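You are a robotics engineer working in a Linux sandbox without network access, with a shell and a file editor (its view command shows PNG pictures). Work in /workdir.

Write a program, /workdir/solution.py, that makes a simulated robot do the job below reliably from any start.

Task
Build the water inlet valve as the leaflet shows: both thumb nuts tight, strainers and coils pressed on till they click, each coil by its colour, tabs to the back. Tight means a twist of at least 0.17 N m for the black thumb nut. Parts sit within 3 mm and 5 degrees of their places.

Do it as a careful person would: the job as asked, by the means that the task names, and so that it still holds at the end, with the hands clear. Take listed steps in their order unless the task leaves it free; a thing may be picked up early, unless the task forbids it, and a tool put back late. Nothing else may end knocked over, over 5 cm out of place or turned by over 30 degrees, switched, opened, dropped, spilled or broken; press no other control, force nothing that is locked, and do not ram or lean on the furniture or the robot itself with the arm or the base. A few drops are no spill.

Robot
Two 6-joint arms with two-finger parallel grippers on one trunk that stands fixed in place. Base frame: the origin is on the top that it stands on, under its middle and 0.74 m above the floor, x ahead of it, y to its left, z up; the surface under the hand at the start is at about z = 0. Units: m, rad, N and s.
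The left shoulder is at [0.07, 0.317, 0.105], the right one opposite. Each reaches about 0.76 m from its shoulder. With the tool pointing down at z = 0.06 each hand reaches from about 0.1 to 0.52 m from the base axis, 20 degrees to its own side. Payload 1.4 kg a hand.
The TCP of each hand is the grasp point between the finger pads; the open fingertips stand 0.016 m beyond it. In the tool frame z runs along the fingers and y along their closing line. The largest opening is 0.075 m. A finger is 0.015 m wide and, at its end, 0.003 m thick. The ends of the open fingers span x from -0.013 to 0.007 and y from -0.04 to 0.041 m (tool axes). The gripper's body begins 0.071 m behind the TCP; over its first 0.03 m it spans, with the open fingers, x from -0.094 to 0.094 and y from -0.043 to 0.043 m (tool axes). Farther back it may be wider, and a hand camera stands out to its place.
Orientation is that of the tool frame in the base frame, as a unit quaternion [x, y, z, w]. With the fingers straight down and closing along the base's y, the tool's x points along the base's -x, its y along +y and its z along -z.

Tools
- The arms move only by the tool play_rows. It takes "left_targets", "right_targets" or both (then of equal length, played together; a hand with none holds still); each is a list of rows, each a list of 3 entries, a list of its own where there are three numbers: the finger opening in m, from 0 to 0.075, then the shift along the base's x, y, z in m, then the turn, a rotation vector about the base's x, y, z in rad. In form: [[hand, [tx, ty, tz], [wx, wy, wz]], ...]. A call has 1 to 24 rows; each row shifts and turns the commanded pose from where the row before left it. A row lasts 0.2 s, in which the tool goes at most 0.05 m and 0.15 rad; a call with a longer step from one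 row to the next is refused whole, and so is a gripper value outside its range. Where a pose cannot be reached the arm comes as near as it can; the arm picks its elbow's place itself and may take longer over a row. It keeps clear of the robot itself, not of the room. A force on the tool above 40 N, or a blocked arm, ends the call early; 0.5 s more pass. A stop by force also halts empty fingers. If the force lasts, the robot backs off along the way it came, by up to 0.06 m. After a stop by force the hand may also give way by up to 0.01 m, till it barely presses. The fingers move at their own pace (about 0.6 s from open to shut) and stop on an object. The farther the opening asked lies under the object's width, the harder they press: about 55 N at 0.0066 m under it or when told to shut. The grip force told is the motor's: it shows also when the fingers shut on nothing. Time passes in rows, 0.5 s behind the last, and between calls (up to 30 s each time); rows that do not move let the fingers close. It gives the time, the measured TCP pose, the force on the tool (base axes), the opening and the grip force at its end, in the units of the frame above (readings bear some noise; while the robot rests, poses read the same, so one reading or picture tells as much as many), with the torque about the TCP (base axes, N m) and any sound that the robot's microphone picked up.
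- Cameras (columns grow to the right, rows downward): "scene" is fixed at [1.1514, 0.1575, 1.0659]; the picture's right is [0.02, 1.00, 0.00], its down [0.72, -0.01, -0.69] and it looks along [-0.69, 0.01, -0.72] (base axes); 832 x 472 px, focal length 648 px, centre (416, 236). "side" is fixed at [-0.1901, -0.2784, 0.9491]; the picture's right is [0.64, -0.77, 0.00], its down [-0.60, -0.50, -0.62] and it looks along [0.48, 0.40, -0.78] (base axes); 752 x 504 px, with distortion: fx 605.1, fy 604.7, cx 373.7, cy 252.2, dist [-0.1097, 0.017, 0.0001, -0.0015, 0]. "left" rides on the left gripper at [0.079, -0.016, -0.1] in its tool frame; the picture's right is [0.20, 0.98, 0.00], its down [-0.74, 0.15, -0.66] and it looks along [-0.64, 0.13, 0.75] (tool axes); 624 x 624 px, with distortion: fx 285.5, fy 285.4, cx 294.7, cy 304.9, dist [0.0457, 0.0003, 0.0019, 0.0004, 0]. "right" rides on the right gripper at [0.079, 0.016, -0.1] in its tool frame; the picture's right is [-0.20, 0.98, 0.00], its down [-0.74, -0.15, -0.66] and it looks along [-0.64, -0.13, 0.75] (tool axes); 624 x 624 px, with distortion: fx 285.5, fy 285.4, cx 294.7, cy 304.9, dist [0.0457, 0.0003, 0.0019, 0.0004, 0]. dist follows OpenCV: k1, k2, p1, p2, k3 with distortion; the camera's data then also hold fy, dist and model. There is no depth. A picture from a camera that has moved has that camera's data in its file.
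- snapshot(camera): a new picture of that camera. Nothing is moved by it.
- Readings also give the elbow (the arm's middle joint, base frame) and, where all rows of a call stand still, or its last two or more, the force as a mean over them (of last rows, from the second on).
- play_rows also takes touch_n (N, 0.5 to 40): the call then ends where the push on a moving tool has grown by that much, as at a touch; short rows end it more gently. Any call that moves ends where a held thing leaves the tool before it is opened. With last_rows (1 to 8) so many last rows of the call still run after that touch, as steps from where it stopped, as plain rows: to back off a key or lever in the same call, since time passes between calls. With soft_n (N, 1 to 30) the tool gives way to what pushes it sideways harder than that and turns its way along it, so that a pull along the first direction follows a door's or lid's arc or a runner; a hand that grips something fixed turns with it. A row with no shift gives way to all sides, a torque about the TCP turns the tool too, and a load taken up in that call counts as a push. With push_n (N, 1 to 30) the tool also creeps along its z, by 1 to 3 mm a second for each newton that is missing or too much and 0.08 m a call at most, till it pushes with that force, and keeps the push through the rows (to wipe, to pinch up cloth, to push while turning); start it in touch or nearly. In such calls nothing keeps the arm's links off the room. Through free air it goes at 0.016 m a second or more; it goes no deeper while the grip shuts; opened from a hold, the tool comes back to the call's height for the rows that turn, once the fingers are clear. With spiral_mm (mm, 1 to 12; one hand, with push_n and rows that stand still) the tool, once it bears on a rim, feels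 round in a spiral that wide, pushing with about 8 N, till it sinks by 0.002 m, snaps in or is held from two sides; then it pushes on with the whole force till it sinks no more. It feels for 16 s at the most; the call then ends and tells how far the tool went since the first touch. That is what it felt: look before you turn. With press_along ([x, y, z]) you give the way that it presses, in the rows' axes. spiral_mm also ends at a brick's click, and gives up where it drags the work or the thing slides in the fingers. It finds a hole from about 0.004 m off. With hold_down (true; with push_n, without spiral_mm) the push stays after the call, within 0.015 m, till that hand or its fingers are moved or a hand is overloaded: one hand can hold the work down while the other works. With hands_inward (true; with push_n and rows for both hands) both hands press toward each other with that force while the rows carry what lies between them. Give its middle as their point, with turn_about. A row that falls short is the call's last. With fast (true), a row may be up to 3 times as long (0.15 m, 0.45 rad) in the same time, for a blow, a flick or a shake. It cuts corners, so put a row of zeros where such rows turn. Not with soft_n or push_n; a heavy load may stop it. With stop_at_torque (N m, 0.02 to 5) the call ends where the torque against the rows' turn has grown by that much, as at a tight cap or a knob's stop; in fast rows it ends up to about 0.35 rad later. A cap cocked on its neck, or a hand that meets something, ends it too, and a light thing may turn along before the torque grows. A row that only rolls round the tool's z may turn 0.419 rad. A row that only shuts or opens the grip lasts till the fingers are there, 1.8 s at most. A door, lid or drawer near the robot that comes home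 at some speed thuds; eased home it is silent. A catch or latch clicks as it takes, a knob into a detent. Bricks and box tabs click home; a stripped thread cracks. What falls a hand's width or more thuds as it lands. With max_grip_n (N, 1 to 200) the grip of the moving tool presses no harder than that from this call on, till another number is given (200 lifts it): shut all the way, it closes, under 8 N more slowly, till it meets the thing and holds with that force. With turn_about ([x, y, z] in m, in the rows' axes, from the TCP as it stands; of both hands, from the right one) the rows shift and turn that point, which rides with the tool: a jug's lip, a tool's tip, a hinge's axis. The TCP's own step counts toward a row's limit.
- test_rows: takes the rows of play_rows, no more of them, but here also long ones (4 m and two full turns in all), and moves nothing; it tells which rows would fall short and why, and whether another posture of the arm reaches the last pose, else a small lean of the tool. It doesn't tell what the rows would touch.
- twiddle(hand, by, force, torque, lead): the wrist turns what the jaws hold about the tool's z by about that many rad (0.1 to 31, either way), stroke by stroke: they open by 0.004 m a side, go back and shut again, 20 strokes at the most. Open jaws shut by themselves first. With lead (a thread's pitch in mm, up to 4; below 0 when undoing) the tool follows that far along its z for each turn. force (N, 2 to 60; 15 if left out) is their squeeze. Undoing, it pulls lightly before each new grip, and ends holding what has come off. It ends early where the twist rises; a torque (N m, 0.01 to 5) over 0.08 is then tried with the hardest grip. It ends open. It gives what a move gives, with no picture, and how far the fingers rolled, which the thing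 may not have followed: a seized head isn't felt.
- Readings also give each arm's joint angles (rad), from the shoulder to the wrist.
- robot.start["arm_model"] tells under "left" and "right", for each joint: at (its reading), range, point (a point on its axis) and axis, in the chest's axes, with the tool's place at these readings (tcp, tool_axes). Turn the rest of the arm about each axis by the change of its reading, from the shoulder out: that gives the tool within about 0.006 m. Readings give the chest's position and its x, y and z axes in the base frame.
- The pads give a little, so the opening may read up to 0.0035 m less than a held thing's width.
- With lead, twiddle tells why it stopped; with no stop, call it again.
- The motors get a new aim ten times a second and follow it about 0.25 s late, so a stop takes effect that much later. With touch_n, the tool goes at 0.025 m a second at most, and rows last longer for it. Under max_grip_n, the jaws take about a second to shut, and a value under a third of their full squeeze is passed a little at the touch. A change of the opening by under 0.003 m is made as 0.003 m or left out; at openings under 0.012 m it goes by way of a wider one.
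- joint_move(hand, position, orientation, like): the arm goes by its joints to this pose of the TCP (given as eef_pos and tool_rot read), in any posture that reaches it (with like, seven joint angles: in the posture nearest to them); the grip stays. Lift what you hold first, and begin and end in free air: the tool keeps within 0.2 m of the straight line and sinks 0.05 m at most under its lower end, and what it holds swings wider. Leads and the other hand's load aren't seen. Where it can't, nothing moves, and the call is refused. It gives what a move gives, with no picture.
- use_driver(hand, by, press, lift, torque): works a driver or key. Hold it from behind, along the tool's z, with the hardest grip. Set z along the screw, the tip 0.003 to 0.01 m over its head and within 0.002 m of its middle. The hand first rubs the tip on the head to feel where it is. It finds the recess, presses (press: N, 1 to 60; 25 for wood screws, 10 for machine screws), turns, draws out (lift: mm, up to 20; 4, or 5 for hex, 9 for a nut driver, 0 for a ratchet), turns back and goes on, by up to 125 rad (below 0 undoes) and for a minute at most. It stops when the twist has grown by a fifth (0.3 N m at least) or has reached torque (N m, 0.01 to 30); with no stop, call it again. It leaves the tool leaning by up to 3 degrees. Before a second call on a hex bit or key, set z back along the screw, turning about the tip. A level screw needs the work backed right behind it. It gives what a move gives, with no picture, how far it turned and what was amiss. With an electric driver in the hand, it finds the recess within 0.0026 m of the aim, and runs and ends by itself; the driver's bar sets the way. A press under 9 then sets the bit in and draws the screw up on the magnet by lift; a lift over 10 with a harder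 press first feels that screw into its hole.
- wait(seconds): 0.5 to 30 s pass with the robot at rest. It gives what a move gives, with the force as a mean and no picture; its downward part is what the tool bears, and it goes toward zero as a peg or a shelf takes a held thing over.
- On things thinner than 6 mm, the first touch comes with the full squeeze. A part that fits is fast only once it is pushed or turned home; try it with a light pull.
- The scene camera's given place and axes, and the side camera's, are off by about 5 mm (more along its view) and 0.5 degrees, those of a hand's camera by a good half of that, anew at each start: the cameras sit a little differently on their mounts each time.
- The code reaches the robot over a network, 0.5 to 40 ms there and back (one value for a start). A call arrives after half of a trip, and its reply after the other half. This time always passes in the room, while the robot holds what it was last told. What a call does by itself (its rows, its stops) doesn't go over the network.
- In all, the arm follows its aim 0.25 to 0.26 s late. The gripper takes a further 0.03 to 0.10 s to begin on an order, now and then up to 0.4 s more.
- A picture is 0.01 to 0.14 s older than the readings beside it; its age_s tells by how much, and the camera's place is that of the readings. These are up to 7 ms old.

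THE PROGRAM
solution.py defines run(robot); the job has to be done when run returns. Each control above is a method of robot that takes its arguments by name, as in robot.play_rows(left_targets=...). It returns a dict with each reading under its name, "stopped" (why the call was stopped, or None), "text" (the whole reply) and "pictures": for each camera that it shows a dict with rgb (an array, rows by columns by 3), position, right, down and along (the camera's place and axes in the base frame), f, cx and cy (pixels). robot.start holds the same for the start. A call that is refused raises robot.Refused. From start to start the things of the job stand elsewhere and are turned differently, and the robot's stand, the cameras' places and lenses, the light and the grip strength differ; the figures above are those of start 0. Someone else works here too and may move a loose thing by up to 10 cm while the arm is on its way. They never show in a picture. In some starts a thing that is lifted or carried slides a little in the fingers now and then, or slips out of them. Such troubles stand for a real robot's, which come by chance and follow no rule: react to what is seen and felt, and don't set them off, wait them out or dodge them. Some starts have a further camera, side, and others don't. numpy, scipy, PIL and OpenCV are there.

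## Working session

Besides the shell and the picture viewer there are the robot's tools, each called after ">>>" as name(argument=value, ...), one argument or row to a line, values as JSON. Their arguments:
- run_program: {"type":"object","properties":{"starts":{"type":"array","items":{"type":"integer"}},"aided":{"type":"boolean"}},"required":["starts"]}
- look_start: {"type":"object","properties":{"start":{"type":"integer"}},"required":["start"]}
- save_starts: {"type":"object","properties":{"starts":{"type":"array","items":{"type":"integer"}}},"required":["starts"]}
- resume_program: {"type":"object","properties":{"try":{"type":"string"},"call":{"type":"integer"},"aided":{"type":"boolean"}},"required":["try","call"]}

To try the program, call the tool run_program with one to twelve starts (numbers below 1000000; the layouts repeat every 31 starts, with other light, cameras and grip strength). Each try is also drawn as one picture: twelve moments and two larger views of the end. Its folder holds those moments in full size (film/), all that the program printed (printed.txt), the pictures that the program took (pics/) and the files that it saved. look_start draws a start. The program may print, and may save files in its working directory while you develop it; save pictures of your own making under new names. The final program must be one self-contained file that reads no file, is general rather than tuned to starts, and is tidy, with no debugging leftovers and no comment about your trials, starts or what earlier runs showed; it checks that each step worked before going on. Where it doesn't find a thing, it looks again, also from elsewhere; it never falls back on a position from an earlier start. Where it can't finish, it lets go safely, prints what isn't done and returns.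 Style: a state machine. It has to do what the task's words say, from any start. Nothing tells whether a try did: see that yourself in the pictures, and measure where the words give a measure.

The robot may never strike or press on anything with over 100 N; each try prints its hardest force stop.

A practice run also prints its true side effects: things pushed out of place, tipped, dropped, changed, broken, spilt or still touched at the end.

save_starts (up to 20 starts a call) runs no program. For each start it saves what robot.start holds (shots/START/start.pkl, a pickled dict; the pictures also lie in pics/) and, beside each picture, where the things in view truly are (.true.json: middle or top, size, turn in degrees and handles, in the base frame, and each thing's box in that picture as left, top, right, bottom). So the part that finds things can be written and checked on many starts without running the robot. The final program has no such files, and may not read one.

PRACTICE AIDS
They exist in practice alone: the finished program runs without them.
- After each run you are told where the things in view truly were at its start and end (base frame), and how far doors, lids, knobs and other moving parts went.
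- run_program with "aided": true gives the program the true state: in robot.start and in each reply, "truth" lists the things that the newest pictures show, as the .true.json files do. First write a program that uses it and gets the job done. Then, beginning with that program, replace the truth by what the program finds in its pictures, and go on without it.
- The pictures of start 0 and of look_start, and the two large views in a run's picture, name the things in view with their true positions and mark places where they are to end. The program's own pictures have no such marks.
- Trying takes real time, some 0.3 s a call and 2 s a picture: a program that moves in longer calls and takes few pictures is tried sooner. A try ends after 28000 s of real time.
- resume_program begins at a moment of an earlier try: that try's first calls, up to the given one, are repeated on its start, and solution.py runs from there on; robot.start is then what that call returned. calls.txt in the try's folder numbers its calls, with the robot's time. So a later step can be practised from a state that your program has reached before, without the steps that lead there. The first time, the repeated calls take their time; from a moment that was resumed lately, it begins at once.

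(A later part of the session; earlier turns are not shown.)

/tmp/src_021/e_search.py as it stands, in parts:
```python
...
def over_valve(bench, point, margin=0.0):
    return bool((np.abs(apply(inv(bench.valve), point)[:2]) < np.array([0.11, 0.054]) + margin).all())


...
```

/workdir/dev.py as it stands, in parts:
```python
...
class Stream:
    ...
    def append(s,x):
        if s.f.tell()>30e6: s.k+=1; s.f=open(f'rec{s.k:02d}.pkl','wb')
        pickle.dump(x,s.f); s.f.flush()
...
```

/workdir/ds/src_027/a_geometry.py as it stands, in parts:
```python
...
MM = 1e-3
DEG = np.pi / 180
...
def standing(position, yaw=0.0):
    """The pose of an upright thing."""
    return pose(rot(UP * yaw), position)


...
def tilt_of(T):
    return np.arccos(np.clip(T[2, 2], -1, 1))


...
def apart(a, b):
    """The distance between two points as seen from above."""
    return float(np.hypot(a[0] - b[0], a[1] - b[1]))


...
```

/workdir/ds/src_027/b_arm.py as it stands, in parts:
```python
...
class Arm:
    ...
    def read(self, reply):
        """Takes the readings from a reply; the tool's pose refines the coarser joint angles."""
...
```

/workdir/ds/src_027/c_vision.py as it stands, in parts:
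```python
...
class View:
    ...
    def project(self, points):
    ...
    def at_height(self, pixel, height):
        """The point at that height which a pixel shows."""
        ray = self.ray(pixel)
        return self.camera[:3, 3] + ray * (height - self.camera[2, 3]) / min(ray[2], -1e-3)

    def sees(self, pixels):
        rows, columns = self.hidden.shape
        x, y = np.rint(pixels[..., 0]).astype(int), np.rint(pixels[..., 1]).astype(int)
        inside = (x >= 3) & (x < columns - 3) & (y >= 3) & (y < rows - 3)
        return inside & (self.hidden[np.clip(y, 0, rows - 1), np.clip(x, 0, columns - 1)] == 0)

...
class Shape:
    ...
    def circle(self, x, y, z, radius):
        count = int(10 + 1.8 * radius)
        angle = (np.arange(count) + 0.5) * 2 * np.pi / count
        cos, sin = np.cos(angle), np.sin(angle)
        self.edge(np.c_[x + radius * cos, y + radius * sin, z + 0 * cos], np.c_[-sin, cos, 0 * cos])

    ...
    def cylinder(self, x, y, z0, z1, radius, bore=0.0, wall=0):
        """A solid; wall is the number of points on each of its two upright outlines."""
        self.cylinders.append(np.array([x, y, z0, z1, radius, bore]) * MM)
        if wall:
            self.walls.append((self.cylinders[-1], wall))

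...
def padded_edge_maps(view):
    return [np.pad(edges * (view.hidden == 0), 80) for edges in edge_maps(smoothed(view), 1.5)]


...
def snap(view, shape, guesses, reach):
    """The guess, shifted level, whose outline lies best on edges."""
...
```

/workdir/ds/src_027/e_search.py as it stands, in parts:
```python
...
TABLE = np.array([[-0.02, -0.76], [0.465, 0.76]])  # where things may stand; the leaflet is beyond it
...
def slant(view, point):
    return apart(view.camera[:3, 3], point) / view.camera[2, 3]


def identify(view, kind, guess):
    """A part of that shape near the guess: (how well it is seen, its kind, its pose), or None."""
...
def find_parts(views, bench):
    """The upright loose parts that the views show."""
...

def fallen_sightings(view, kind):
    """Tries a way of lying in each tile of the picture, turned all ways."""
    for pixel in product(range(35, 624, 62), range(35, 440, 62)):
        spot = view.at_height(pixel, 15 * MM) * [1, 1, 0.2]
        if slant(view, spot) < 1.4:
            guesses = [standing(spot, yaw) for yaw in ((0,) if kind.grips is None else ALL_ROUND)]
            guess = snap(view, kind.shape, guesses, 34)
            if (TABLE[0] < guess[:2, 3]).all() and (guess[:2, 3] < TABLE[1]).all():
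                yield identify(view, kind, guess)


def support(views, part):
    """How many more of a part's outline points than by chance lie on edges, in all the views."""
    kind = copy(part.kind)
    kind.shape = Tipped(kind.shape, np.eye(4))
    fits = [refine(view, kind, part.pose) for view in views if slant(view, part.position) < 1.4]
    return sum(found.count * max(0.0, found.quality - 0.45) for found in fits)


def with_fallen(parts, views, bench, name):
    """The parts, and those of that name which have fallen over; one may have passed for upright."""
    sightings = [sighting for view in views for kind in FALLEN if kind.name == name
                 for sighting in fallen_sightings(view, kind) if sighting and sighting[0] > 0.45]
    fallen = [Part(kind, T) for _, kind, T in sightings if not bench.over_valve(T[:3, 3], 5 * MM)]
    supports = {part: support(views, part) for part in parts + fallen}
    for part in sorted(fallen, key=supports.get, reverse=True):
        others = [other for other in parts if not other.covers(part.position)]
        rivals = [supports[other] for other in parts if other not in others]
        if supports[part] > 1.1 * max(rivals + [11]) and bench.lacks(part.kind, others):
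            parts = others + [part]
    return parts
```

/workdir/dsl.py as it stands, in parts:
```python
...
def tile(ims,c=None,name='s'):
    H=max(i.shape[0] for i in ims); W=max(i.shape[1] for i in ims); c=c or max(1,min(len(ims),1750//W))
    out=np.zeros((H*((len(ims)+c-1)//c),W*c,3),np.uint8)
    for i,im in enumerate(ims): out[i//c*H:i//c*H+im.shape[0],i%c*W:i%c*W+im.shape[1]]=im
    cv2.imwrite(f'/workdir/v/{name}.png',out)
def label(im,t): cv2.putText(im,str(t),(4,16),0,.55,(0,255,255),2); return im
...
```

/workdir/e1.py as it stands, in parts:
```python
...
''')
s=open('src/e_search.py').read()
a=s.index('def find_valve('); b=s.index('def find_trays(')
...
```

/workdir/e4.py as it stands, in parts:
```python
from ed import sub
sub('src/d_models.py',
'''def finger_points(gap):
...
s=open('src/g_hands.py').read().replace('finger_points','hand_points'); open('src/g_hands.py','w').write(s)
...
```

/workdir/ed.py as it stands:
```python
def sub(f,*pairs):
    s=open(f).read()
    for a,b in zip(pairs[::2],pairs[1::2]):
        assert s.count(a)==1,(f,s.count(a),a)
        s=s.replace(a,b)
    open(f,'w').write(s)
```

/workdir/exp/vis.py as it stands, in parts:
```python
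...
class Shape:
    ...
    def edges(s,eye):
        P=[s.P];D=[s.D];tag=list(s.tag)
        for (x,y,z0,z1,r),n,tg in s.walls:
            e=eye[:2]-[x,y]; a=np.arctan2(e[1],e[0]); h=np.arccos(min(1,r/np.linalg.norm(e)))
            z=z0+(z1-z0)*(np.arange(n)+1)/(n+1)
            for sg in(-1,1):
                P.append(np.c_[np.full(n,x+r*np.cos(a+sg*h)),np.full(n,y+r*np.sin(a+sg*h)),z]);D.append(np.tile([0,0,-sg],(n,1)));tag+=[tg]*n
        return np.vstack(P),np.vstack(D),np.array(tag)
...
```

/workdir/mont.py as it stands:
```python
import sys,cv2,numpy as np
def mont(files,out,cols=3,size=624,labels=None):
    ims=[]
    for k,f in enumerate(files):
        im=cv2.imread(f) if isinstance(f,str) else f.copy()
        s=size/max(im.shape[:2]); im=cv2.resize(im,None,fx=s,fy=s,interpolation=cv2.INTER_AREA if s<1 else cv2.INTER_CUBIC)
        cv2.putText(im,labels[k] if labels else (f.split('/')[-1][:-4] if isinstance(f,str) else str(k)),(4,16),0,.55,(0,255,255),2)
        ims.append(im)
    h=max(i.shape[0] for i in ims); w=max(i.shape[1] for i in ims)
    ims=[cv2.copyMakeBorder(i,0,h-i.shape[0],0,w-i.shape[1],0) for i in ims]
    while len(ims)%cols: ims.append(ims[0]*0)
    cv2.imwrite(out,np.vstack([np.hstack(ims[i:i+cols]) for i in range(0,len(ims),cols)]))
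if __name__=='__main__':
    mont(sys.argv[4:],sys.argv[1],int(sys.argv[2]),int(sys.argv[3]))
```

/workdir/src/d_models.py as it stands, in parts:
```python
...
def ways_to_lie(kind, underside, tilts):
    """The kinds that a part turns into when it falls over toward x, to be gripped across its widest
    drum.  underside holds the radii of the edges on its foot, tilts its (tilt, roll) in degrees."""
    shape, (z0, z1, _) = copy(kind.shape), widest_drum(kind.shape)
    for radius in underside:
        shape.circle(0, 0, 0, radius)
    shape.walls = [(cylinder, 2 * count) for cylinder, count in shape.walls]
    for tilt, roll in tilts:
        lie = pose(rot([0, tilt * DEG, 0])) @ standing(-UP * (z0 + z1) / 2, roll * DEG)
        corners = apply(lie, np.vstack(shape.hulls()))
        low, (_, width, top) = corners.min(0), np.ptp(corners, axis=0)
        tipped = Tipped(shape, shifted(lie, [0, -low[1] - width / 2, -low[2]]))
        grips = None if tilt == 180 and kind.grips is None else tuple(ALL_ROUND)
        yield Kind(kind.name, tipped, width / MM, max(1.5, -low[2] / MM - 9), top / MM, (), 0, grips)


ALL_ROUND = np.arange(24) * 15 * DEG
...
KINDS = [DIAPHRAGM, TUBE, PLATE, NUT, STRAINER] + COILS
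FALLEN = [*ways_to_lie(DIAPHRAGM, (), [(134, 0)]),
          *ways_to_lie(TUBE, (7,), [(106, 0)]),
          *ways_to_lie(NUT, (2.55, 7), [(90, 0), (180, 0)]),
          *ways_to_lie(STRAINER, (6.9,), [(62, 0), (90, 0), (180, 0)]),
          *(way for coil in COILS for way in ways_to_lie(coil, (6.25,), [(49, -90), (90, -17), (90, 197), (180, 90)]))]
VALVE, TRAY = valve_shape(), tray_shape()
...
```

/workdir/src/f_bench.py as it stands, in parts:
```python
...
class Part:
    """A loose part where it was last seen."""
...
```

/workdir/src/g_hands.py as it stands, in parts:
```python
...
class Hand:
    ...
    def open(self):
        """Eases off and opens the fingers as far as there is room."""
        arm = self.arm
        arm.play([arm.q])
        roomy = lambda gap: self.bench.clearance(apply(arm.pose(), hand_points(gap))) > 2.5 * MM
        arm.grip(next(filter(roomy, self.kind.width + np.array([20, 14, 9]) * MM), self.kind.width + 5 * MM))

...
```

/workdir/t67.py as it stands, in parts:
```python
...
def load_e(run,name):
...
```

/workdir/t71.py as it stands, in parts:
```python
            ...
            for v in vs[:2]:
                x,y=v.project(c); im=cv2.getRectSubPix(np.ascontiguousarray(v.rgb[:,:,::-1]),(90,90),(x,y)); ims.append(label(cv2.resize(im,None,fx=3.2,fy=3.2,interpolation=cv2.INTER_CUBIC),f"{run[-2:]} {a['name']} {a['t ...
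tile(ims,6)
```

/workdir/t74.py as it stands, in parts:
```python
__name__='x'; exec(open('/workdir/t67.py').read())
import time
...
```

```bash
cd /workdir && grep -E "fit#(59|60|64|65) " runs/027_start28/log.txt | cut -c1-160; ls runs/027_start28 runs/027_start46 | tr '\n' ' '; grep -A3 "1404 \|1405 " runs/027_start28/log.txt | cut -c1-300 | head -5; cat > t78.py <<'EOF'
__name__='x'; exec(open('/workdir/t67.py').read())
ims=[]
for f in sys.argv[1:]:
    run,nm=f.split('/')[1],f.split('/')[2][:-4]
    b,views,tr=load_e(run,nm); name=nm[5:].replace('_',' ')
    for a in tr:
        if a['tilt']>20 and name in a['name']:
            c=np.array(a['centre']); vs=[v for v in views if v.sees(v.project(c)) and (c-v.camera[:3,3])@v.camera[:3,2]>.05]
            vs.sort(key=lambda v:apart(v.camera[:3,3],c)); print(run,a['name'],a['tilt'],a['centre'],len(vs),[round(slant(v,c),2) for v in vs])
            for v in vs[:2]:
                print([(round(s[0],2),round(tilt_of(s[1].shape.lie)/DEG),s[2][:3,3],round(support(views,Part(*s[1:])))) for k in FALLEN if k.name==name for s in fallen_sightings(v,k) if s and apart(s[2][:3,3],c)<.04])
                x,y=v.project(c); im=cv2.getRectSubPix(np.ascontiguousarray(v.rgb[:,:,::-1]),(130,130),(x,y)); ims.append(label(cv2.resize(im,None,fx=2.2,fy=2.2,interpolation=cv2.INTER_CUBIC),f"{run[-2:]} {a['name']} {a['tilt']}"))
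tile(ims,6,'t')
EOF
python t78.py $(ls runs/027_start28/s*strainer.pkl | tail -2) runs/027_start46/s*red_coil.pkl $(ls runs/027_start28/s07*tube.pkl | head -1); python show.py 027_start28 59,60 2 150,150,480,400
```

```text
   fit#59 fallen q=0.50 n=105 at [179.84  80.45   1.33] tilt 0.2 moved [ 0.07 -0.03 -0.87] [ 0.    0.1  -0.83]
   fit#60 fallen q=0.29 n=115 at [179.7   77.74   1.96] tilt 0.3 moved [ 0.02 -0.72  0.63] [-0.  -0.1 -0.1]
   fit#64 fallen q=0.49 n=105 at [180.2   80.23   4.32] tilt 0.6 moved [0.29 0.12 1.62] [ 0.01 -0.27 -2.27]
   fit#65 fallen q=0.36 n=115 at [179.94  84.22   3.16] tilt 1.4 moved [ 0.37  0.17 -1.17] [ 0.05 -0.79  1.14]
runs/027_start28: calls.txt film film.png log.txt pics printed.txt rec00.pkl rec01.pkl rec02.pkl s034_red_coil.pkl s038_thumb_nut.pkl s044_thumb_nut.pkl s049_diaphragm.pkl s053_white_coil.pkl s058_guide_tube.pkl s063_guide_tube.pkl s068_guide_tube.pkl s075_guide_tube.pkl s078_guide_tube.pkl s083_strainer.pkl s090_strainer.pkl s095_blue_coil.pkl s099_thumb_nut.pkl s103_strainer.pkl s105_strainer.pkl solution.py  runs/027_start46: calls.txt film film.png log.txt pics printed.txt rec00.pkl s034_red_coil.pkl s038_guide_tube.pkl s044_guide_tube.pkl solution.py    [1405 t=833.1] play_rows {} None ["right hand out of reach, approached as far as the arm can: row 11 (row 11: the arm would meet the robot's body; short by 0.006 m and 0.035 rad)"]
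SETBACK in hand_over: the right arm was stopped on its way [call 1405 pic 71] 
   [1407 t=835.2] play_rows {} None ['heard: thud']
SURVEYED 75 4
PARTS [('blue coil', [250.0, -35.0, 6.0], -87), ('thumb nut', [414.0, -127.0, 3.0], 0), ('diaphragm', [84.0, 130.0, 3.0], 0), ('red coil', [294.0, -141.0, 2.0], -88), ('clamp plate', [348.0, -109.0, 16.0], 89), ('white coil', [272.0, -163.0, 2.0], 90)]
027_start28 strainer 62 [0.431, 0.236, 0.011] 2 [np.float64(0.9), np.float64(1.13)]
[]
[]
027_start28 strainer 62 [0.431, 0.236, 0.011] 1 [np.float64(1.03)]
[]
027_start46 red coil 90 [0.205, -0.402, 0.024] 2 [np.float64(0.33), np.float64(0.57)]
[(np.float64(0.53), 90, array([ 0.21 , -0.41 ,  0.004]), 16)]
[(np.float64(0.6), 49, array([ 0.205, -0.403,  0.001]), 11), (np.float64(0.52), 90, array([ 0.201, -0.405,  0.006]), 7), (np.float64(0.57), 90, array([ 0.199, -0.397,  0.002]), 22), (np.float64(0.56), 90, array([ 0.203, -0.405,  0.006]), 11)]
027_start28 guide tube 106 [0.219, 0.004, 0.016] 4 [np.float64(0.63), np.float64(0.76), np.float64(0.73), np.float64(0.82)]
[]
[(np.float64(0.25), 106, array([ 0.211, -0.02 ,  0.003]), 39)]
```

View /workdir/v/t.png

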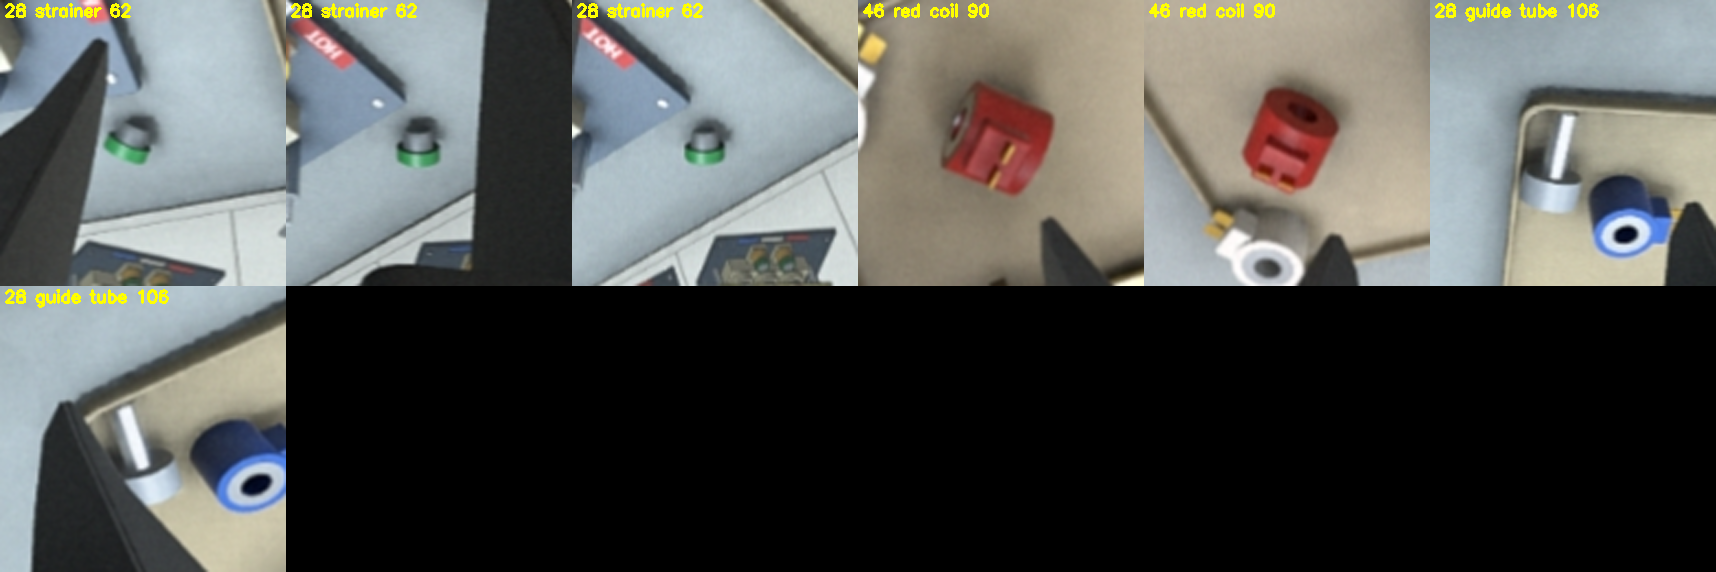

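View /workdir/v/s.png

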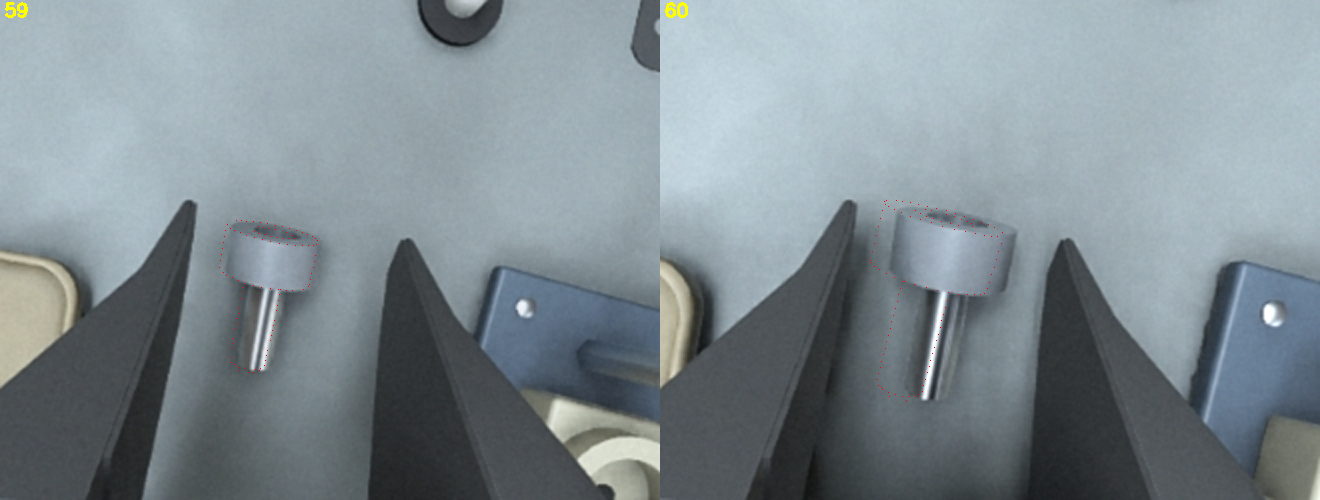

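```bash
cd /workdir && python - <<'EOF'
from ed import sub
s=open('src/e_search.py').read()
a=s.index('def fallen_sightings'); b=s.index('def support(')
s=s[:a]+'''def lumps(view, bench):
    """Spots on the table where the view shows edges of all directions close together."""
    maps = [cv2.GaussianBlur(edges[80:-80, 80:-80], (0, 0), 11) for edges in padded_edge_maps(view)]
    lumpiness, spots = np.prod(maps, 0) ** (1 / 8), []
    while len(spots) < 16 and lumpiness.max() > 0.012:
        pixel = cv2.minMaxLoc(lumpiness)[3]
        cv2.circle(lumpiness, pixel, 26, 0, -1)
        spot = view.at_height(pixel, 15 * MM)
        if (slant(view, spot) < 1.4 and TABLE[0, 0] < spot[0] < bench.far and not bench.over_valve(spot)
                and all(apart(spot, foot) > 0.075 for foot in [(0, 0)] + [arm.base for arm in bench.arms])):
            spots.append([*spot[:2], 3 * MM])
    return spots


def fallen_sightings(view, bench, name):
    for spot, kind in product(lumps(view, bench), [kind for kind in FALLEN if kind.name == name]):
        guesses = [standing(spot, yaw) for yaw in ((0,) if kind.grips is None else ALL_ROUND)]
        yield identify(view, kind, snap(view, kind.shape, guesses, 20))


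'''+s[b:]
open('src/e_search.py','w').write(s)
sub('src/e_search.py','''    sightings = [sighting for view in views for kind in FALLEN if kind.name == name
                 for sighting in fallen_sightings(view, kind) if sighting and sighting[0] > 0.45]
    fallen = [Part(kind, T) for _, kind, T in sightings if not bench.over_valve(T[:3, 3], 5 * MM)]
''','''    sightings = [sighting for view in views for sighting in fallen_sightings(view, bench, name) if sighting]
    fallen = [Part(kind, T) for merit, kind, T in sightings if merit > 0.2 and not bench.over_valve(T[:3, 3], 5 * MM)]
''')
sub('src/d_models.py','''    shape.walls = [(cylinder, 2 * count) for cylinder, count in shape.walls]
''','''    shape.walls = [(cylinder, 2 * count if cylinder[4] == widest else count // 2) for cylinder, count in shape.walls]
''','(z0, z1, _) = copy','(z0, z1, widest) = copy','''FALLEN = [''','''COIL_TILTS = [(49, -90), (90, -90), (90, -20), (90, 90), (90, 200), (180, 90)]
FALLEN = [''','[(49, -90), (90, -17), (90, 197), (180, 90)]','COIL_TILTS')
EOF
cat > t79.py <<'EOF'
__name__='x'; exec(open('/workdir/t67.py').read())
import time
_s=support; LOG=[]
def support(views,part):
    r=_s(views,part); LOG.append((r,part)); return r
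def desc(p): return f"{p.kind.name.split()[-1][:4]}{round(tilt_of(p.kind.shape.lie)/DEG) if p.kind.fallen else ''}"
for f in sorted(glob.glob(f'runs/{sys.argv[1]}/s[0-9]*.pkl'))[int(sys.argv[2])::2]:
    run,nm=f.split('/')[1],f.split('/')[2][:-4]; name=nm[5:].replace('_',' ')
    b,views,tr=load_e(run,nm)
    def true(p):
        t=min(tr,key=lambda a:apart(a['centre'],p.position)+('tray' in a['name']))
        return f"{t['name'].split()[-1][:4]}{t['tilt']}" if apart(t['centre'],p.position)<.035 else '-'
    ps=find_parts(views,b); t0=time.time(); LOG.clear(); r=with_fallen(ps,views,b,name)
    T=[a['tilt'] for a in tr if name in a['name'] and a['tilt']>20]
    best={}
    for s,p in sorted(LOG,key=lambda e:-e[0]):
        if p.kind.name==name and s>6 and (p.kind.fallen or true(p)[4:]!='0' or 1): best.setdefault((desc(p),id(p.kind),true(p)),round(s))
    print(run[2:].replace('_start','/'),nm,T,'%.0fs'%(time.time()-t0),'=>',[(desc(p),true(p)) for p in r if p.kind.fallen or true(p).rstrip('0123456789')!=desc(p) ],'|',' '.join(f'{k[0]}@{k[2]}:{v}' for k,v in list(best.items())[:5]),flush=True)
EOF
export OMP_NUM_THREADS=1; (python t79.py '02[67]*' 0 > o0.txt &  python t79.py '02[67]*' 1 > o1.txt; wait); sort o0.txt o1.txt
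```

```text
6/22 s035_red_coil [90] 17s => [('coil90', 'coil90')] | coil90@coil90:74 coil90@coil90:54 coil90@coil90:38 coil90@coil90:20
6/24 s034_red_coil [] 15s => [] | coil@coil0:125 coil180@coil0:56
6/28 s035_red_coil [49] 18s => [('coil49', 'coil49')] | coil49@coil49:99
6/28 s038_red_coil [49] 18s => [('coil49', 'coil49')] | coil49@coil49:94 coil90@coil49:9 coil90@coil49:8
6/46 s033_red_coil [] 12s => [] | coil@coil0:81 coil180@coil0:60 coil90@coil0:15 coil90@coil0:8
6/46 s037_thumb_nut [180] 2s => [('nut180', 'nut180')] | nut180@nut180:43 nut@nut180:19 nut@nut0:19 nut180@nut0:14 nut90@nut0:6
6/46 s041_diaphragm [] 2s => [] | diap@diap0:52
6/46 s044_white_coil [] 11s => [] | coil@coil3:69 coil180@coil3:66 coil90@-:22 coil90@-:20 coil90@-:18
6/46 s049_guide_tube [106] 3s => [('tube106', 'tube106')] | tube@tube0:69 tube106@tube106:35
7/22 s035_red_coil [] 14s => [] | coil@coil0:45 coil180@coil0:32
7/22 s039_thumb_nut [180] 2s => [('nut180', 'nut180')] | nut180@nut180:36 nut@nut180:32
7/22 s045_thumb_nut [90] 2s => [('nut90', 'nut90')] | nut90@nut90:24
7/22 s051_thumb_nut [] 2s => [] | nut@nut0:45 nut180@nut0:21
7/22 s056_diaphragm [] 3s => [] | diap@diap0:88 diap134@diap0:18
7/22 s060_white_coil [180] 11s => [('coil180', 'coil180')] | coil180@coil180:59 coil@coil180:31 coil90@-:19
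7/22 s066_white_coil [90] 10s => [('coil90', 'coil90')] | coil90@coil90:46 coil90@coil90:29 coil90@-:14 coil90@coil0:9
7/22 s072_white_coil [] 11s => [] | coil@coil0:66 coil180@coil0:47
7/22 s077_guide_tube [106] 3s => [('tube106', 'tube106')] | tube106@tube106:43
7/22 s084_guide_tube [106] 4s => [('tube106', 'tube106')] | tube106@tube106:72
7/22 s091_guide_tube [106] 3s => [] | 
7/22 s096_guide_tube [105] 3s => [] | tube106@coil0:9
7/22 s101_blue_coil [90] 17s => [('coil90', 'coil90')] | coil90@coil90:42 coil90@coil90:25 coil90@coil90:6
7/22 s108_blue_coil [] 18s => [] | coil@coil0:74 coil180@coil0:60 coil49@coil0:28
7/22 s112_thumb_nut [180] 2s => [('nut180', 'nut180')] | nut180@nut180:31 nut@nut180:24 nut180@nut0:11 nut90@nut180:7
7/22 s118_thumb_nut [90] 2s => [('nut90', 'nut90')] | nut90@nut90:28
7/22 s124_thumb_nut [] 2s => [] | nut@nut0:40 nut180@nut0:20
7/24 s034_red_coil [90] 17s => [('coil90', 'coil90')] | coil90@coil90:55 coil90@coil90:31 coil90@coil90:12 coil49@coil90:7
7/24 s042_red_coil [] 21s => [] | coil@coil0:149 coil180@coil0:74
7/24 s046_thumb_nut [180] 2s => [('nut180', 'nut180')] | nut180@nut180:19 nut@nut180:16
7/24 s052_thumb_nut [90] 2s => [('nut90', 'nut90')] | nut90@nut90:25
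7/24 s058_thumb_nut [] 2s => [] | nut@nut0:40 nut180@nut0:15 nut90@-:11
7/24 s062_white_coil [90] 10s => [('coil90', 'coil90')] | coil90@coil90:39 coil90@coil90:27 coil90@coil90:11 coil90@coil90:9
7/24 s068_white_coil [] 12s => [] | coil@coil0:61 coil180@coil0:52
7/24 s073_guide_tube [106] 3s => [('tube106', 'tube106')] | tube106@tube106:38
7/24 s080_guide_tube [] 3s => [] | tube@tube0:85
7/24 s084_blue_coil [90] 12s => [('coil90', 'coil90')] | coil90@coil90:48 coil90@coil90:32 coil90@coil90:30 coil90@coil90:21
7/24 s088_thumb_nut [] 3s => [] | nut@nut0:39 nut180@nut0:16
7/28 s034_red_coil [] 22s => [] | coil@coil0:75 coil180@coil0:46
7/28 s044_thumb_nut [] 3s => [] | nut@nut0:42 nut180@nut0:19 nut90@nut0:11
7/28 s053_white_coil [] 16s => [] | coil@coil0:59 coil180@coil0:41
7/28 s063_guide_tube [106] 5s => [('tube106', 'tube106')] | tube106@tube106:30
7/28 s075_guide_tube [106] 7s => [('tube106', 'tube106')] | tube106@tube106:49
7/28 s083_strainer [180] 4s => [('stra180', 'stra180')] | stra180@stra180:32 stra62@stra180:10
7/28 s095_blue_coil [] 17s => [] | coil@coil0:97 coil180@coil0:56
7/28 s103_strainer [62] 3s => [] | stra@stra0:54 stra180@stra0:15
7/46 s034_red_coil [90] 10s => [('coil90', 'coil90')] | coil90@coil90:58 coil90@coil90:28 coil90@coil90:20 coil90@coil90:13 coil49@coil90:12
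7/46 s044_guide_tube [] 2s => [] | tube@tube0:60Traceback (most recent call last):
  File "/workdir/t79.py", line 17, in <module>
    if p.kind.name==name and s>6 and (p.kind.fallen or true(p)[4:]!='0' or 1): best.setdefault((desc(p),id(p.kind),true(p)),round(s))
                                                                                                                   ~~~~^^^
  File "/workdir/t79.py", line 11, in true
    t=min(tr,key=lambda a:apart(a['centre'],p.position)+('tray' in a['name']))
ValueError: min() iterable argument is empty
```

```bash
cd /workdir && wc -l src/*.py dev.py && cat src/a_geometry.py src/b_arm.py
```

```text
    96 src/a_geometry.py
   276 src/b_arm.py
   291 src/c_vision.py
   237 src/d_models.py
   210 src/e_search.py
   340 src/f_bench.py
   559 src/g_hands.py
   240 src/h_job.py
   119 dev.py
  2368 total
"""Builds the water inlet valve: diaphragms, guide tubes, clamp plate, nuts, strainers, coils.

Things are found in the hand cameras' pictures by fitting outline models.  The arm nearer to the
valve builds; the other one hands over what lies beyond its reach by setting it down between them.
Lengths are metres, except in the shape models, which are written in millimetres.
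"""
from copy import copy
from dataclasses import dataclass, field, replace
from functools import lru_cache
from itertools import product

import cv2
import numpy as np
from scipy.optimize import least_squares
from scipy.spatial.transform import Rotation

MM = 1e-3
DEG = np.pi / 180
UP = np.array([0.0, 0.0, 1.0])


class Setback(Exception):
    """A step did not work; the job goes back to looking at how things stand."""


# ---------------------------------------------------------------------------------- geometry

def rot(vector):
    return cv2.Rodrigues(np.array(vector, float))[0]


def rotvec(matrix):
    return Rotation.from_matrix(matrix).as_rotvec()


def pose(rotation=None, position=(0, 0, 0)):
    T = np.eye(4)
    T[:3, 3] = position
    if rotation is not None:
        T[:3, :3] = rotation
    return T


def standing(position, yaw=0.0):
    """The pose of an upright thing."""
    return pose(rot(UP * yaw), position)


def inv(T):
    return pose(T[:3, :3].T, -T[:3, :3].T @ T[:3, 3])


def apply(T, points):
    return np.asarray(points) @ T[:3, :3].T + T[:3, 3]


def stepped(T, x):
    """T after a turn x[:3] and a shift x[3:], both in its own axes."""
    return T @ pose(rot(x[:3]), x[3:])


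def shifted(T, shift):
    return pose(T[:3, :3], T[:3, 3] + shift)


def difference(goal, T):
    """The shift and the turn from T to goal, in the axes that both are given in."""
    return np.r_[goal[:3, 3] - T[:3, 3], rotvec(goal[:3, :3] @ T[:3, :3].T)]


def yaw_of(T):
    return np.arctan2(T[1, 0] - T[0, 1], T[0, 0] + T[1, 1])


def heading_of(tool):
    return np.arctan2(-tool[0, 1], tool[1, 1])


def tilt_of(T):
    return np.arccos(np.clip(T[2, 2], -1, 1))


def wrap(angle):
    return (angle + np.pi) % (2 * np.pi) - np.pi


def apart(a, b):
    """The distance between two points as seen from above."""
    return float(np.hypot(a[0] - b[0], a[1] - b[1]))


def pointing_down(heading, lean=0.0):
    """Tool axes with the camera looking toward heading and the fingertips leaning that way."""
    return rot(UP * heading) @ rot([0, -lean, 0]) @ np.diag([-1.0, 1.0, -1.0])


# -------------------------------------------------------------------------------------- arms

class Chain:
    """Kinematics of one arm, from the robot's own description of it."""

    JOINTS = [0, 1, 3, 4, 5, 6]
    MASSES = (1.5, 1.0, 0.5, 1.0)  # upper arm, forearm, wrist, gripper

    def __init__(self, start, side):
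        model = start["arm_model"][side]
        chest = UP * start["chest position"][2]
        self.rest = np.array(model["at"])[self.JOINTS]
        self.low, self.high = np.array(model["range"])[self.JOINTS].T
        self.points = np.array(model["point"])[self.JOINTS] + chest
        self.axes = np.array(model["axis"])[self.JOINTS]
        self.axes /= np.linalg.norm(self.axes, axis=1)[:, None]
        tool_axes = Rotation.from_matrix(np.transpose(model["tool_axes"])).as_matrix()
        self.tool = pose(tool_axes, model["tcp"] + chest)

    def frames(self, q):
        """The tool's pose, the joints' axes and a point on each of them."""
        R, t, axes, points = np.eye(3), np.zeros(3), [], []
        for axis, point, angle in zip(self.axes, self.points, q - self.rest):
            axes.append(R @ axis)
            points.append(R @ point + t)
            R = R @ rot(axis * angle)
            t = points[-1] - R @ point
        return pose(R, t) @ self.tool, np.array(axes), np.array(points)

    def pose(self, q):
        return self.frames(q)[0]

    def jacobian(self, q):
        T, axes, points = self.frames(q)
        return T, np.vstack([np.cross(axes, T[:3, 3] - points).T, axes.T])

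    def gravity(self, q):
        """The torque of the arm's own weight about each joint."""
        T, axes, p = self.frames(q)
        centres = np.array([p[1] + p[2], p[2] + p[3], 2 * p[4], p[5] + T[:3, 3]]) / 2
        carried = np.array([1, 2, 3, 5]) >= np.arange(6)[:, None]
        levers = ((centres - p[:, None]) * (carried * self.MASSES)[..., None]).sum(1)
        return (axes * np.cross(levers, -9.81 * UP)).sum(1)

    def solve(self, goal, q):
        """The joint angles near q that reach goal, whatever their limits; None if there are none."""
        weight = np.array([1, 1, 1, 0.2, 0.2, 0.2])
        for _ in range(30):
            T, J = self.jacobian(q)
            error, J = weight * difference(goal, T), weight[:, None] * J
            if np.linalg.norm(error) < 2e-5:
                return q
            change = np.linalg.solve(J.T @ J + 1e-5 * np.eye(6), J.T @ error)
            q = q + change * min(1.0, 0.5 / np.abs(change).max())
        return None

    def margin(self, q):
        return min((q - self.low).min(), (self.high - q).min())


class Arm:
    """One arm: its calibration, its readings and the joint angles that it was last told."""

    STIFFNESS = np.array([80.0, 80.0, 80.0, 10.0, 10.0, 10.0])   # N m per rad
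    FRICTION = np.array([0.4, 0.95, 0.95, 0.7, 0.75, 0.6]) * DEG  # how far a joint trails its aim
    PLAY = np.array([0.2, 0.0, 0.0, 0.0, 0.08, 0.08]) * DEG       # gear play, to either side
    FLEX = np.array([0.0, 0.07, 0.07, 0.22, 0.1, 0.0]) * DEG      # unread bending per N m

    def __init__(self, robot, side):
        self.robot, self.side = robot, side
        self.chain = Chain(robot.start, side)
        self.offset = np.zeros(6)
        self.stand = np.eye(4)
        self.mount = self.fingers_mount = np.eye(4)
        self.kick = 1.25 * np.tile(self.FRICTION, (2, 1))
        self.link, self.clicks = None, 0
        self.read(robot.start)
        self.aim = self.q
        self.opening = min(self.gap, 0.075)

    # Readings and calibration.

    def read(self, reply):
        """Takes the readings from a reply; the tool's pose refines the coarser joint angles."""
        value = lambda name: np.array(reply[f"{self.side}_{name}"], float)
        self.gap, self.force, self.torque = float(value("finger_gap")), value("wrist_force"), value("ft_torque")
        self.clicks += any(line.startswith("heard") and ("snap" in line or "click" in line)
                           for line in reply.get("text", "").splitlines())
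        self.read_pose = pose(Rotation.from_quat(value("tool_rot")).as_matrix(), value("eef_pos"))
        q = value("joint angles")[Chain.JOINTS]
        T, J = self.chain.jacobian(q)
        weight = np.array([10, 10, 10, 1, 1, 1])
        self.q = q + np.linalg.lstsq(np.vstack([weight[:, None] * J, np.eye(6)]),
                                     np.r_[weight * difference(self.read_pose, T), np.zeros(6)],
                                     rcond=None)[0]
        link = self.q if self.link is None else self.link
        self.link = np.clip(link, self.q - self.PLAY, self.q + self.PLAY)

    def bend(self, q):
        return self.offset + self.FLEX * self.chain.gravity(q)

    def pose(self, q=None):
        """Where the tool truly is, now or at the readings q."""
        q = self.link if q is None else q
        return self.stand @ self.chain.pose(q + self.bend(q))

    @property
    def base(self):
        return apply(self.stand, self.chain.points[0]) * [1, 1, 0]

    def azimuth(self, point):
        return np.arctan2(point[1] - self.base[1], point[0] - self.base[0])

    def outward(self, point):
        return rot(UP * self.azimuth(point))[:, 0]

    def joints_for(self, goal, near=None):
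        """The readings at which the tool truly has this pose, or None."""
        if near is None:
            azimuth = self.azimuth(goal[:3, 3])
            first, last = np.sign(self.chain.axes[[0, 5], 2])
            near = np.array([first * azimuth, 0.44, 1.27, 1.3, 1.57, last * wrap(heading_of(goal) - azimuth)])
        q = self.chain.solve(inv(self.stand) @ goal, near)
        return None if q is None else q - self.bend(q)

    def reaching(self, goal, near=None):
        """Like joints_for, but the tool leans outward as far as the wrist's limit demands."""
        axis = np.cross(self.outward(goal[:3, 3]), UP)
        for _ in range(16):
            near = self.joints_for(goal, near)
            excess = 0.15 if near is None else near[3] - self.chain.high[3] + 0.07
            if excess < 0.01:
                return near
            if near is not None:
                wrist = self.chain.frames(near)[1][3]
                axis = wrist * np.sign(wrist @ axis)
            goal = pose(rot(axis * 0.7 * excess) @ goal[:3, :3], goal[:3, 3])
        raise Setback("a pose is out of the arm's reach")

    # Paths: lists of joint angles, one for each row.

    def leg(self, a, b, floor=None, pace=1.0):
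        """From a to b with a soft start and stop: straight, or round the base and above floor."""
        start, end = self.pose(a), self.pose(b)
        middle = self.pose((a + b) / 2)
        halves = np.array([difference(middle, start), difference(end, middle)])
        length, turn = (np.linalg.norm(halves[:, k:k + 3], axis=1).sum() for k in (0, 3))
        if length < 0.5 * MM and turn < 0.2 * DEG:
            return [b]
        count = int(np.ceil(max(length / 0.04, turn / 0.125) / pace)) + 2
        speed = np.minimum(np.minimum(np.arange(count), np.arange(count)[::-1]) * 0.35 + 0.3, 1)
        path = []
        for share in np.cumsum(speed)[:-1] / speed.sum():
            q = a + (b - a) * share
            T = self.pose(q)
            if floor is None:
                T[:3, 3] = start[:3, 3] + (end[:3, 3] - start[:3, 3]) * share
            else:
                T[2, 3] = max(T[2, 3], floor)
            path.append(self.reaching(T, q))
        return path + [b]

    def above(self, q, height):
        """The posture over q at that height, or a little farther out if q is close to the base."""
        T = self.pose(q)
        outward = self.outward(T[:3, 3]) * max(0.0, 0.15 - apart(T[:3, 3], self.base))
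        return self.reaching(shifted(T, outward + UP * max(0.0, height - T[2, 3])), q)

    def route(self, a, b, height):
        """From a up to height, across, and down to b."""
        over_a, over_b = self.above(a, height), self.above(b, height)
        return self.leg(a, over_a) + self.leg(over_a, over_b, height) + self.leg(over_b, b)

    def rows(self, path, opening):
        """The rows that lead along a path; steps too long for one row are split."""
        rows, last = [], self.chain.pose(self.aim)
        for q in path:
            T = self.chain.pose(q)
            step, last = difference(T, last), T
            count = int(max(np.linalg.norm(step[:3]) / 0.049, np.linalg.norm(step[3:]) / 0.148)) + 1
            rows += [[opening, (step[:3] / count).tolist(), (step[3:] / count).tolist()]] * count
        return rows

    def allows(self, path, opening):
        """Whether the robot would follow the path without meeting its limits or itself."""
        sparse = path[::-(len(path) // 24 + 1)][::-1]
        poses = [self.chain.pose(q) for q in [self.aim] + sparse]
        steps = [difference(b, a) for a, b in zip(poses, poses[1:])]
        rows = [[opening, step[:3].tolist(), step[3:].tolist()] for step in steps]
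        return "fall short" not in self.robot.test_rows(**{self.side + "_targets": rows})["text"]

    # Motion.

    def play(self, path, **options):
        """Plays a path and tells whether all of it was played."""
        rows = self.rows(path, self.opening)
        for first in range(0, len(rows), 24):
            reply = self.robot.play_rows(**{self.side + "_targets": rows[first:first + 24]}, **options)
            self.read(reply)
            if reply["stopped"] or "out of reach" in reply["text"]:
                self.aim = self.q
                return False
        self.aim = path[-1]
        return True

    def anchor(self):
        """Makes the arm's aim known again by telling it to go where it is; needs free air."""
        q, T = self.q, self.chain.pose(self.q)
        try:
            self.read(self.robot.joint_move(hand=self.side, position=T[:3, 3].tolist(),
                                            orientation=Rotation.from_matrix(T[:3, :3]).as_quat().tolist(),
                                            like=np.insert(q, 2, 0.0).tolist()))
            self.aim = q
        except self.robot.Refused:
            pass

    def follow(self, path, still=0):
        """Plays a path with each joint's aim ahead of it by its friction, and ends at rest."""
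        led, lead, last = [], np.zeros(6), self.q
        for q in path:
            lead = np.clip(lead + 8 * (q - last), -self.FRICTION, self.FRICTION)
            led.append(np.clip(q + 0.85 * lead, self.chain.low + 0.005, self.chain.high - 0.005))
            last = q
        return self.play(led + [led[-1]] + [path[-1]] * (1 + still))

    def line(self, goal, pace=0.5, still=0):
        return self.follow(self.leg(self.q, self.reaching(goal, self.q), pace=pace), still)

    def rise(self, height, pace=0.5):
        return self.line(shifted(self.pose(), UP * height), pace, still=2)

    def nudge(self, change):
        """Moves joints by fractions of a degree, with a short kick over their friction."""
        way, joints = (change > 0).astype(int), np.arange(6)
        start = self.q
        kicked = start + np.sign(change) * self.kick[way, joints] + 1.1 * change
        if not self.play([kicked, kicked, start + change]):
            return False
        missing = np.abs(change) - np.sign(change) * (self.q - start)
        learnt = self.kick[way, joints] + np.where(change, np.clip(0.6 * missing, -0.2 * DEG, 0.2 * DEG), 0)
        self.kick[way, joints] = np.clip(learnt, 0.4 * self.FRICTION, 2.5 * self.FRICTION)
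        return True

    def settle(self, goal, across=0.8 * MM, upward=0.8 * MM, turn=1.0 * DEG, yaw=None, tries=14):
        """Brings the tool to goal within the tolerances; the wrist takes up the last errors."""
        yaw = yaw or turn
        for _ in range(tries):
            error = difference(goal, self.pose())
            J = self.chain.jacobian(self.link + self.offset)[1]
            size = error / [across, across, upward, turn, turn, yaw]
            if max(np.hypot(*size[:2]), abs(size[2]), np.hypot(*size[3:5]), abs(size[5])) < 1:
                return True
            full = np.linalg.solve(J, error)
            moving = np.abs(full) > 0.4 * turn
            moving[1] |= abs(size[2]) > 0.8 or moving[2]
            moving[3:5] = True
            moving[5] |= abs(size[5]) > 0.8 or moving[0]
            weight = 1 / np.array([across, across, upward, 2 * turn, 2 * turn, yaw])
            change = np.zeros(6)
            change[moving] = np.linalg.lstsq(weight[:, None] * J[:, moving], weight * error, rcond=None)[0]
            change[np.linalg.norm(weight[:, None] * J * change, axis=0) < 0.45] = 0
            change += np.where(change, np.sign(change) * self.PLAY + self.link - self.q, 0)
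            if not change.any() or not self.nudge(change):
                break
        return False

    def bearing(self, q, force):
        """The aim at which the tool, held at the readings q, presses down with force beyond its friction."""
        lever = self.chain.jacobian(q + self.offset)[1][2]
        return q - lever * force / self.STIFFNESS - 0.85 * self.FRICTION * np.sign(lever) * [0, 1, 1, 0, 0, 0]

    def grip(self, opening, **options):
        self.opening = float(np.clip(opening, 0.0, 0.075))
        return self.play([self.aim], **options)
```

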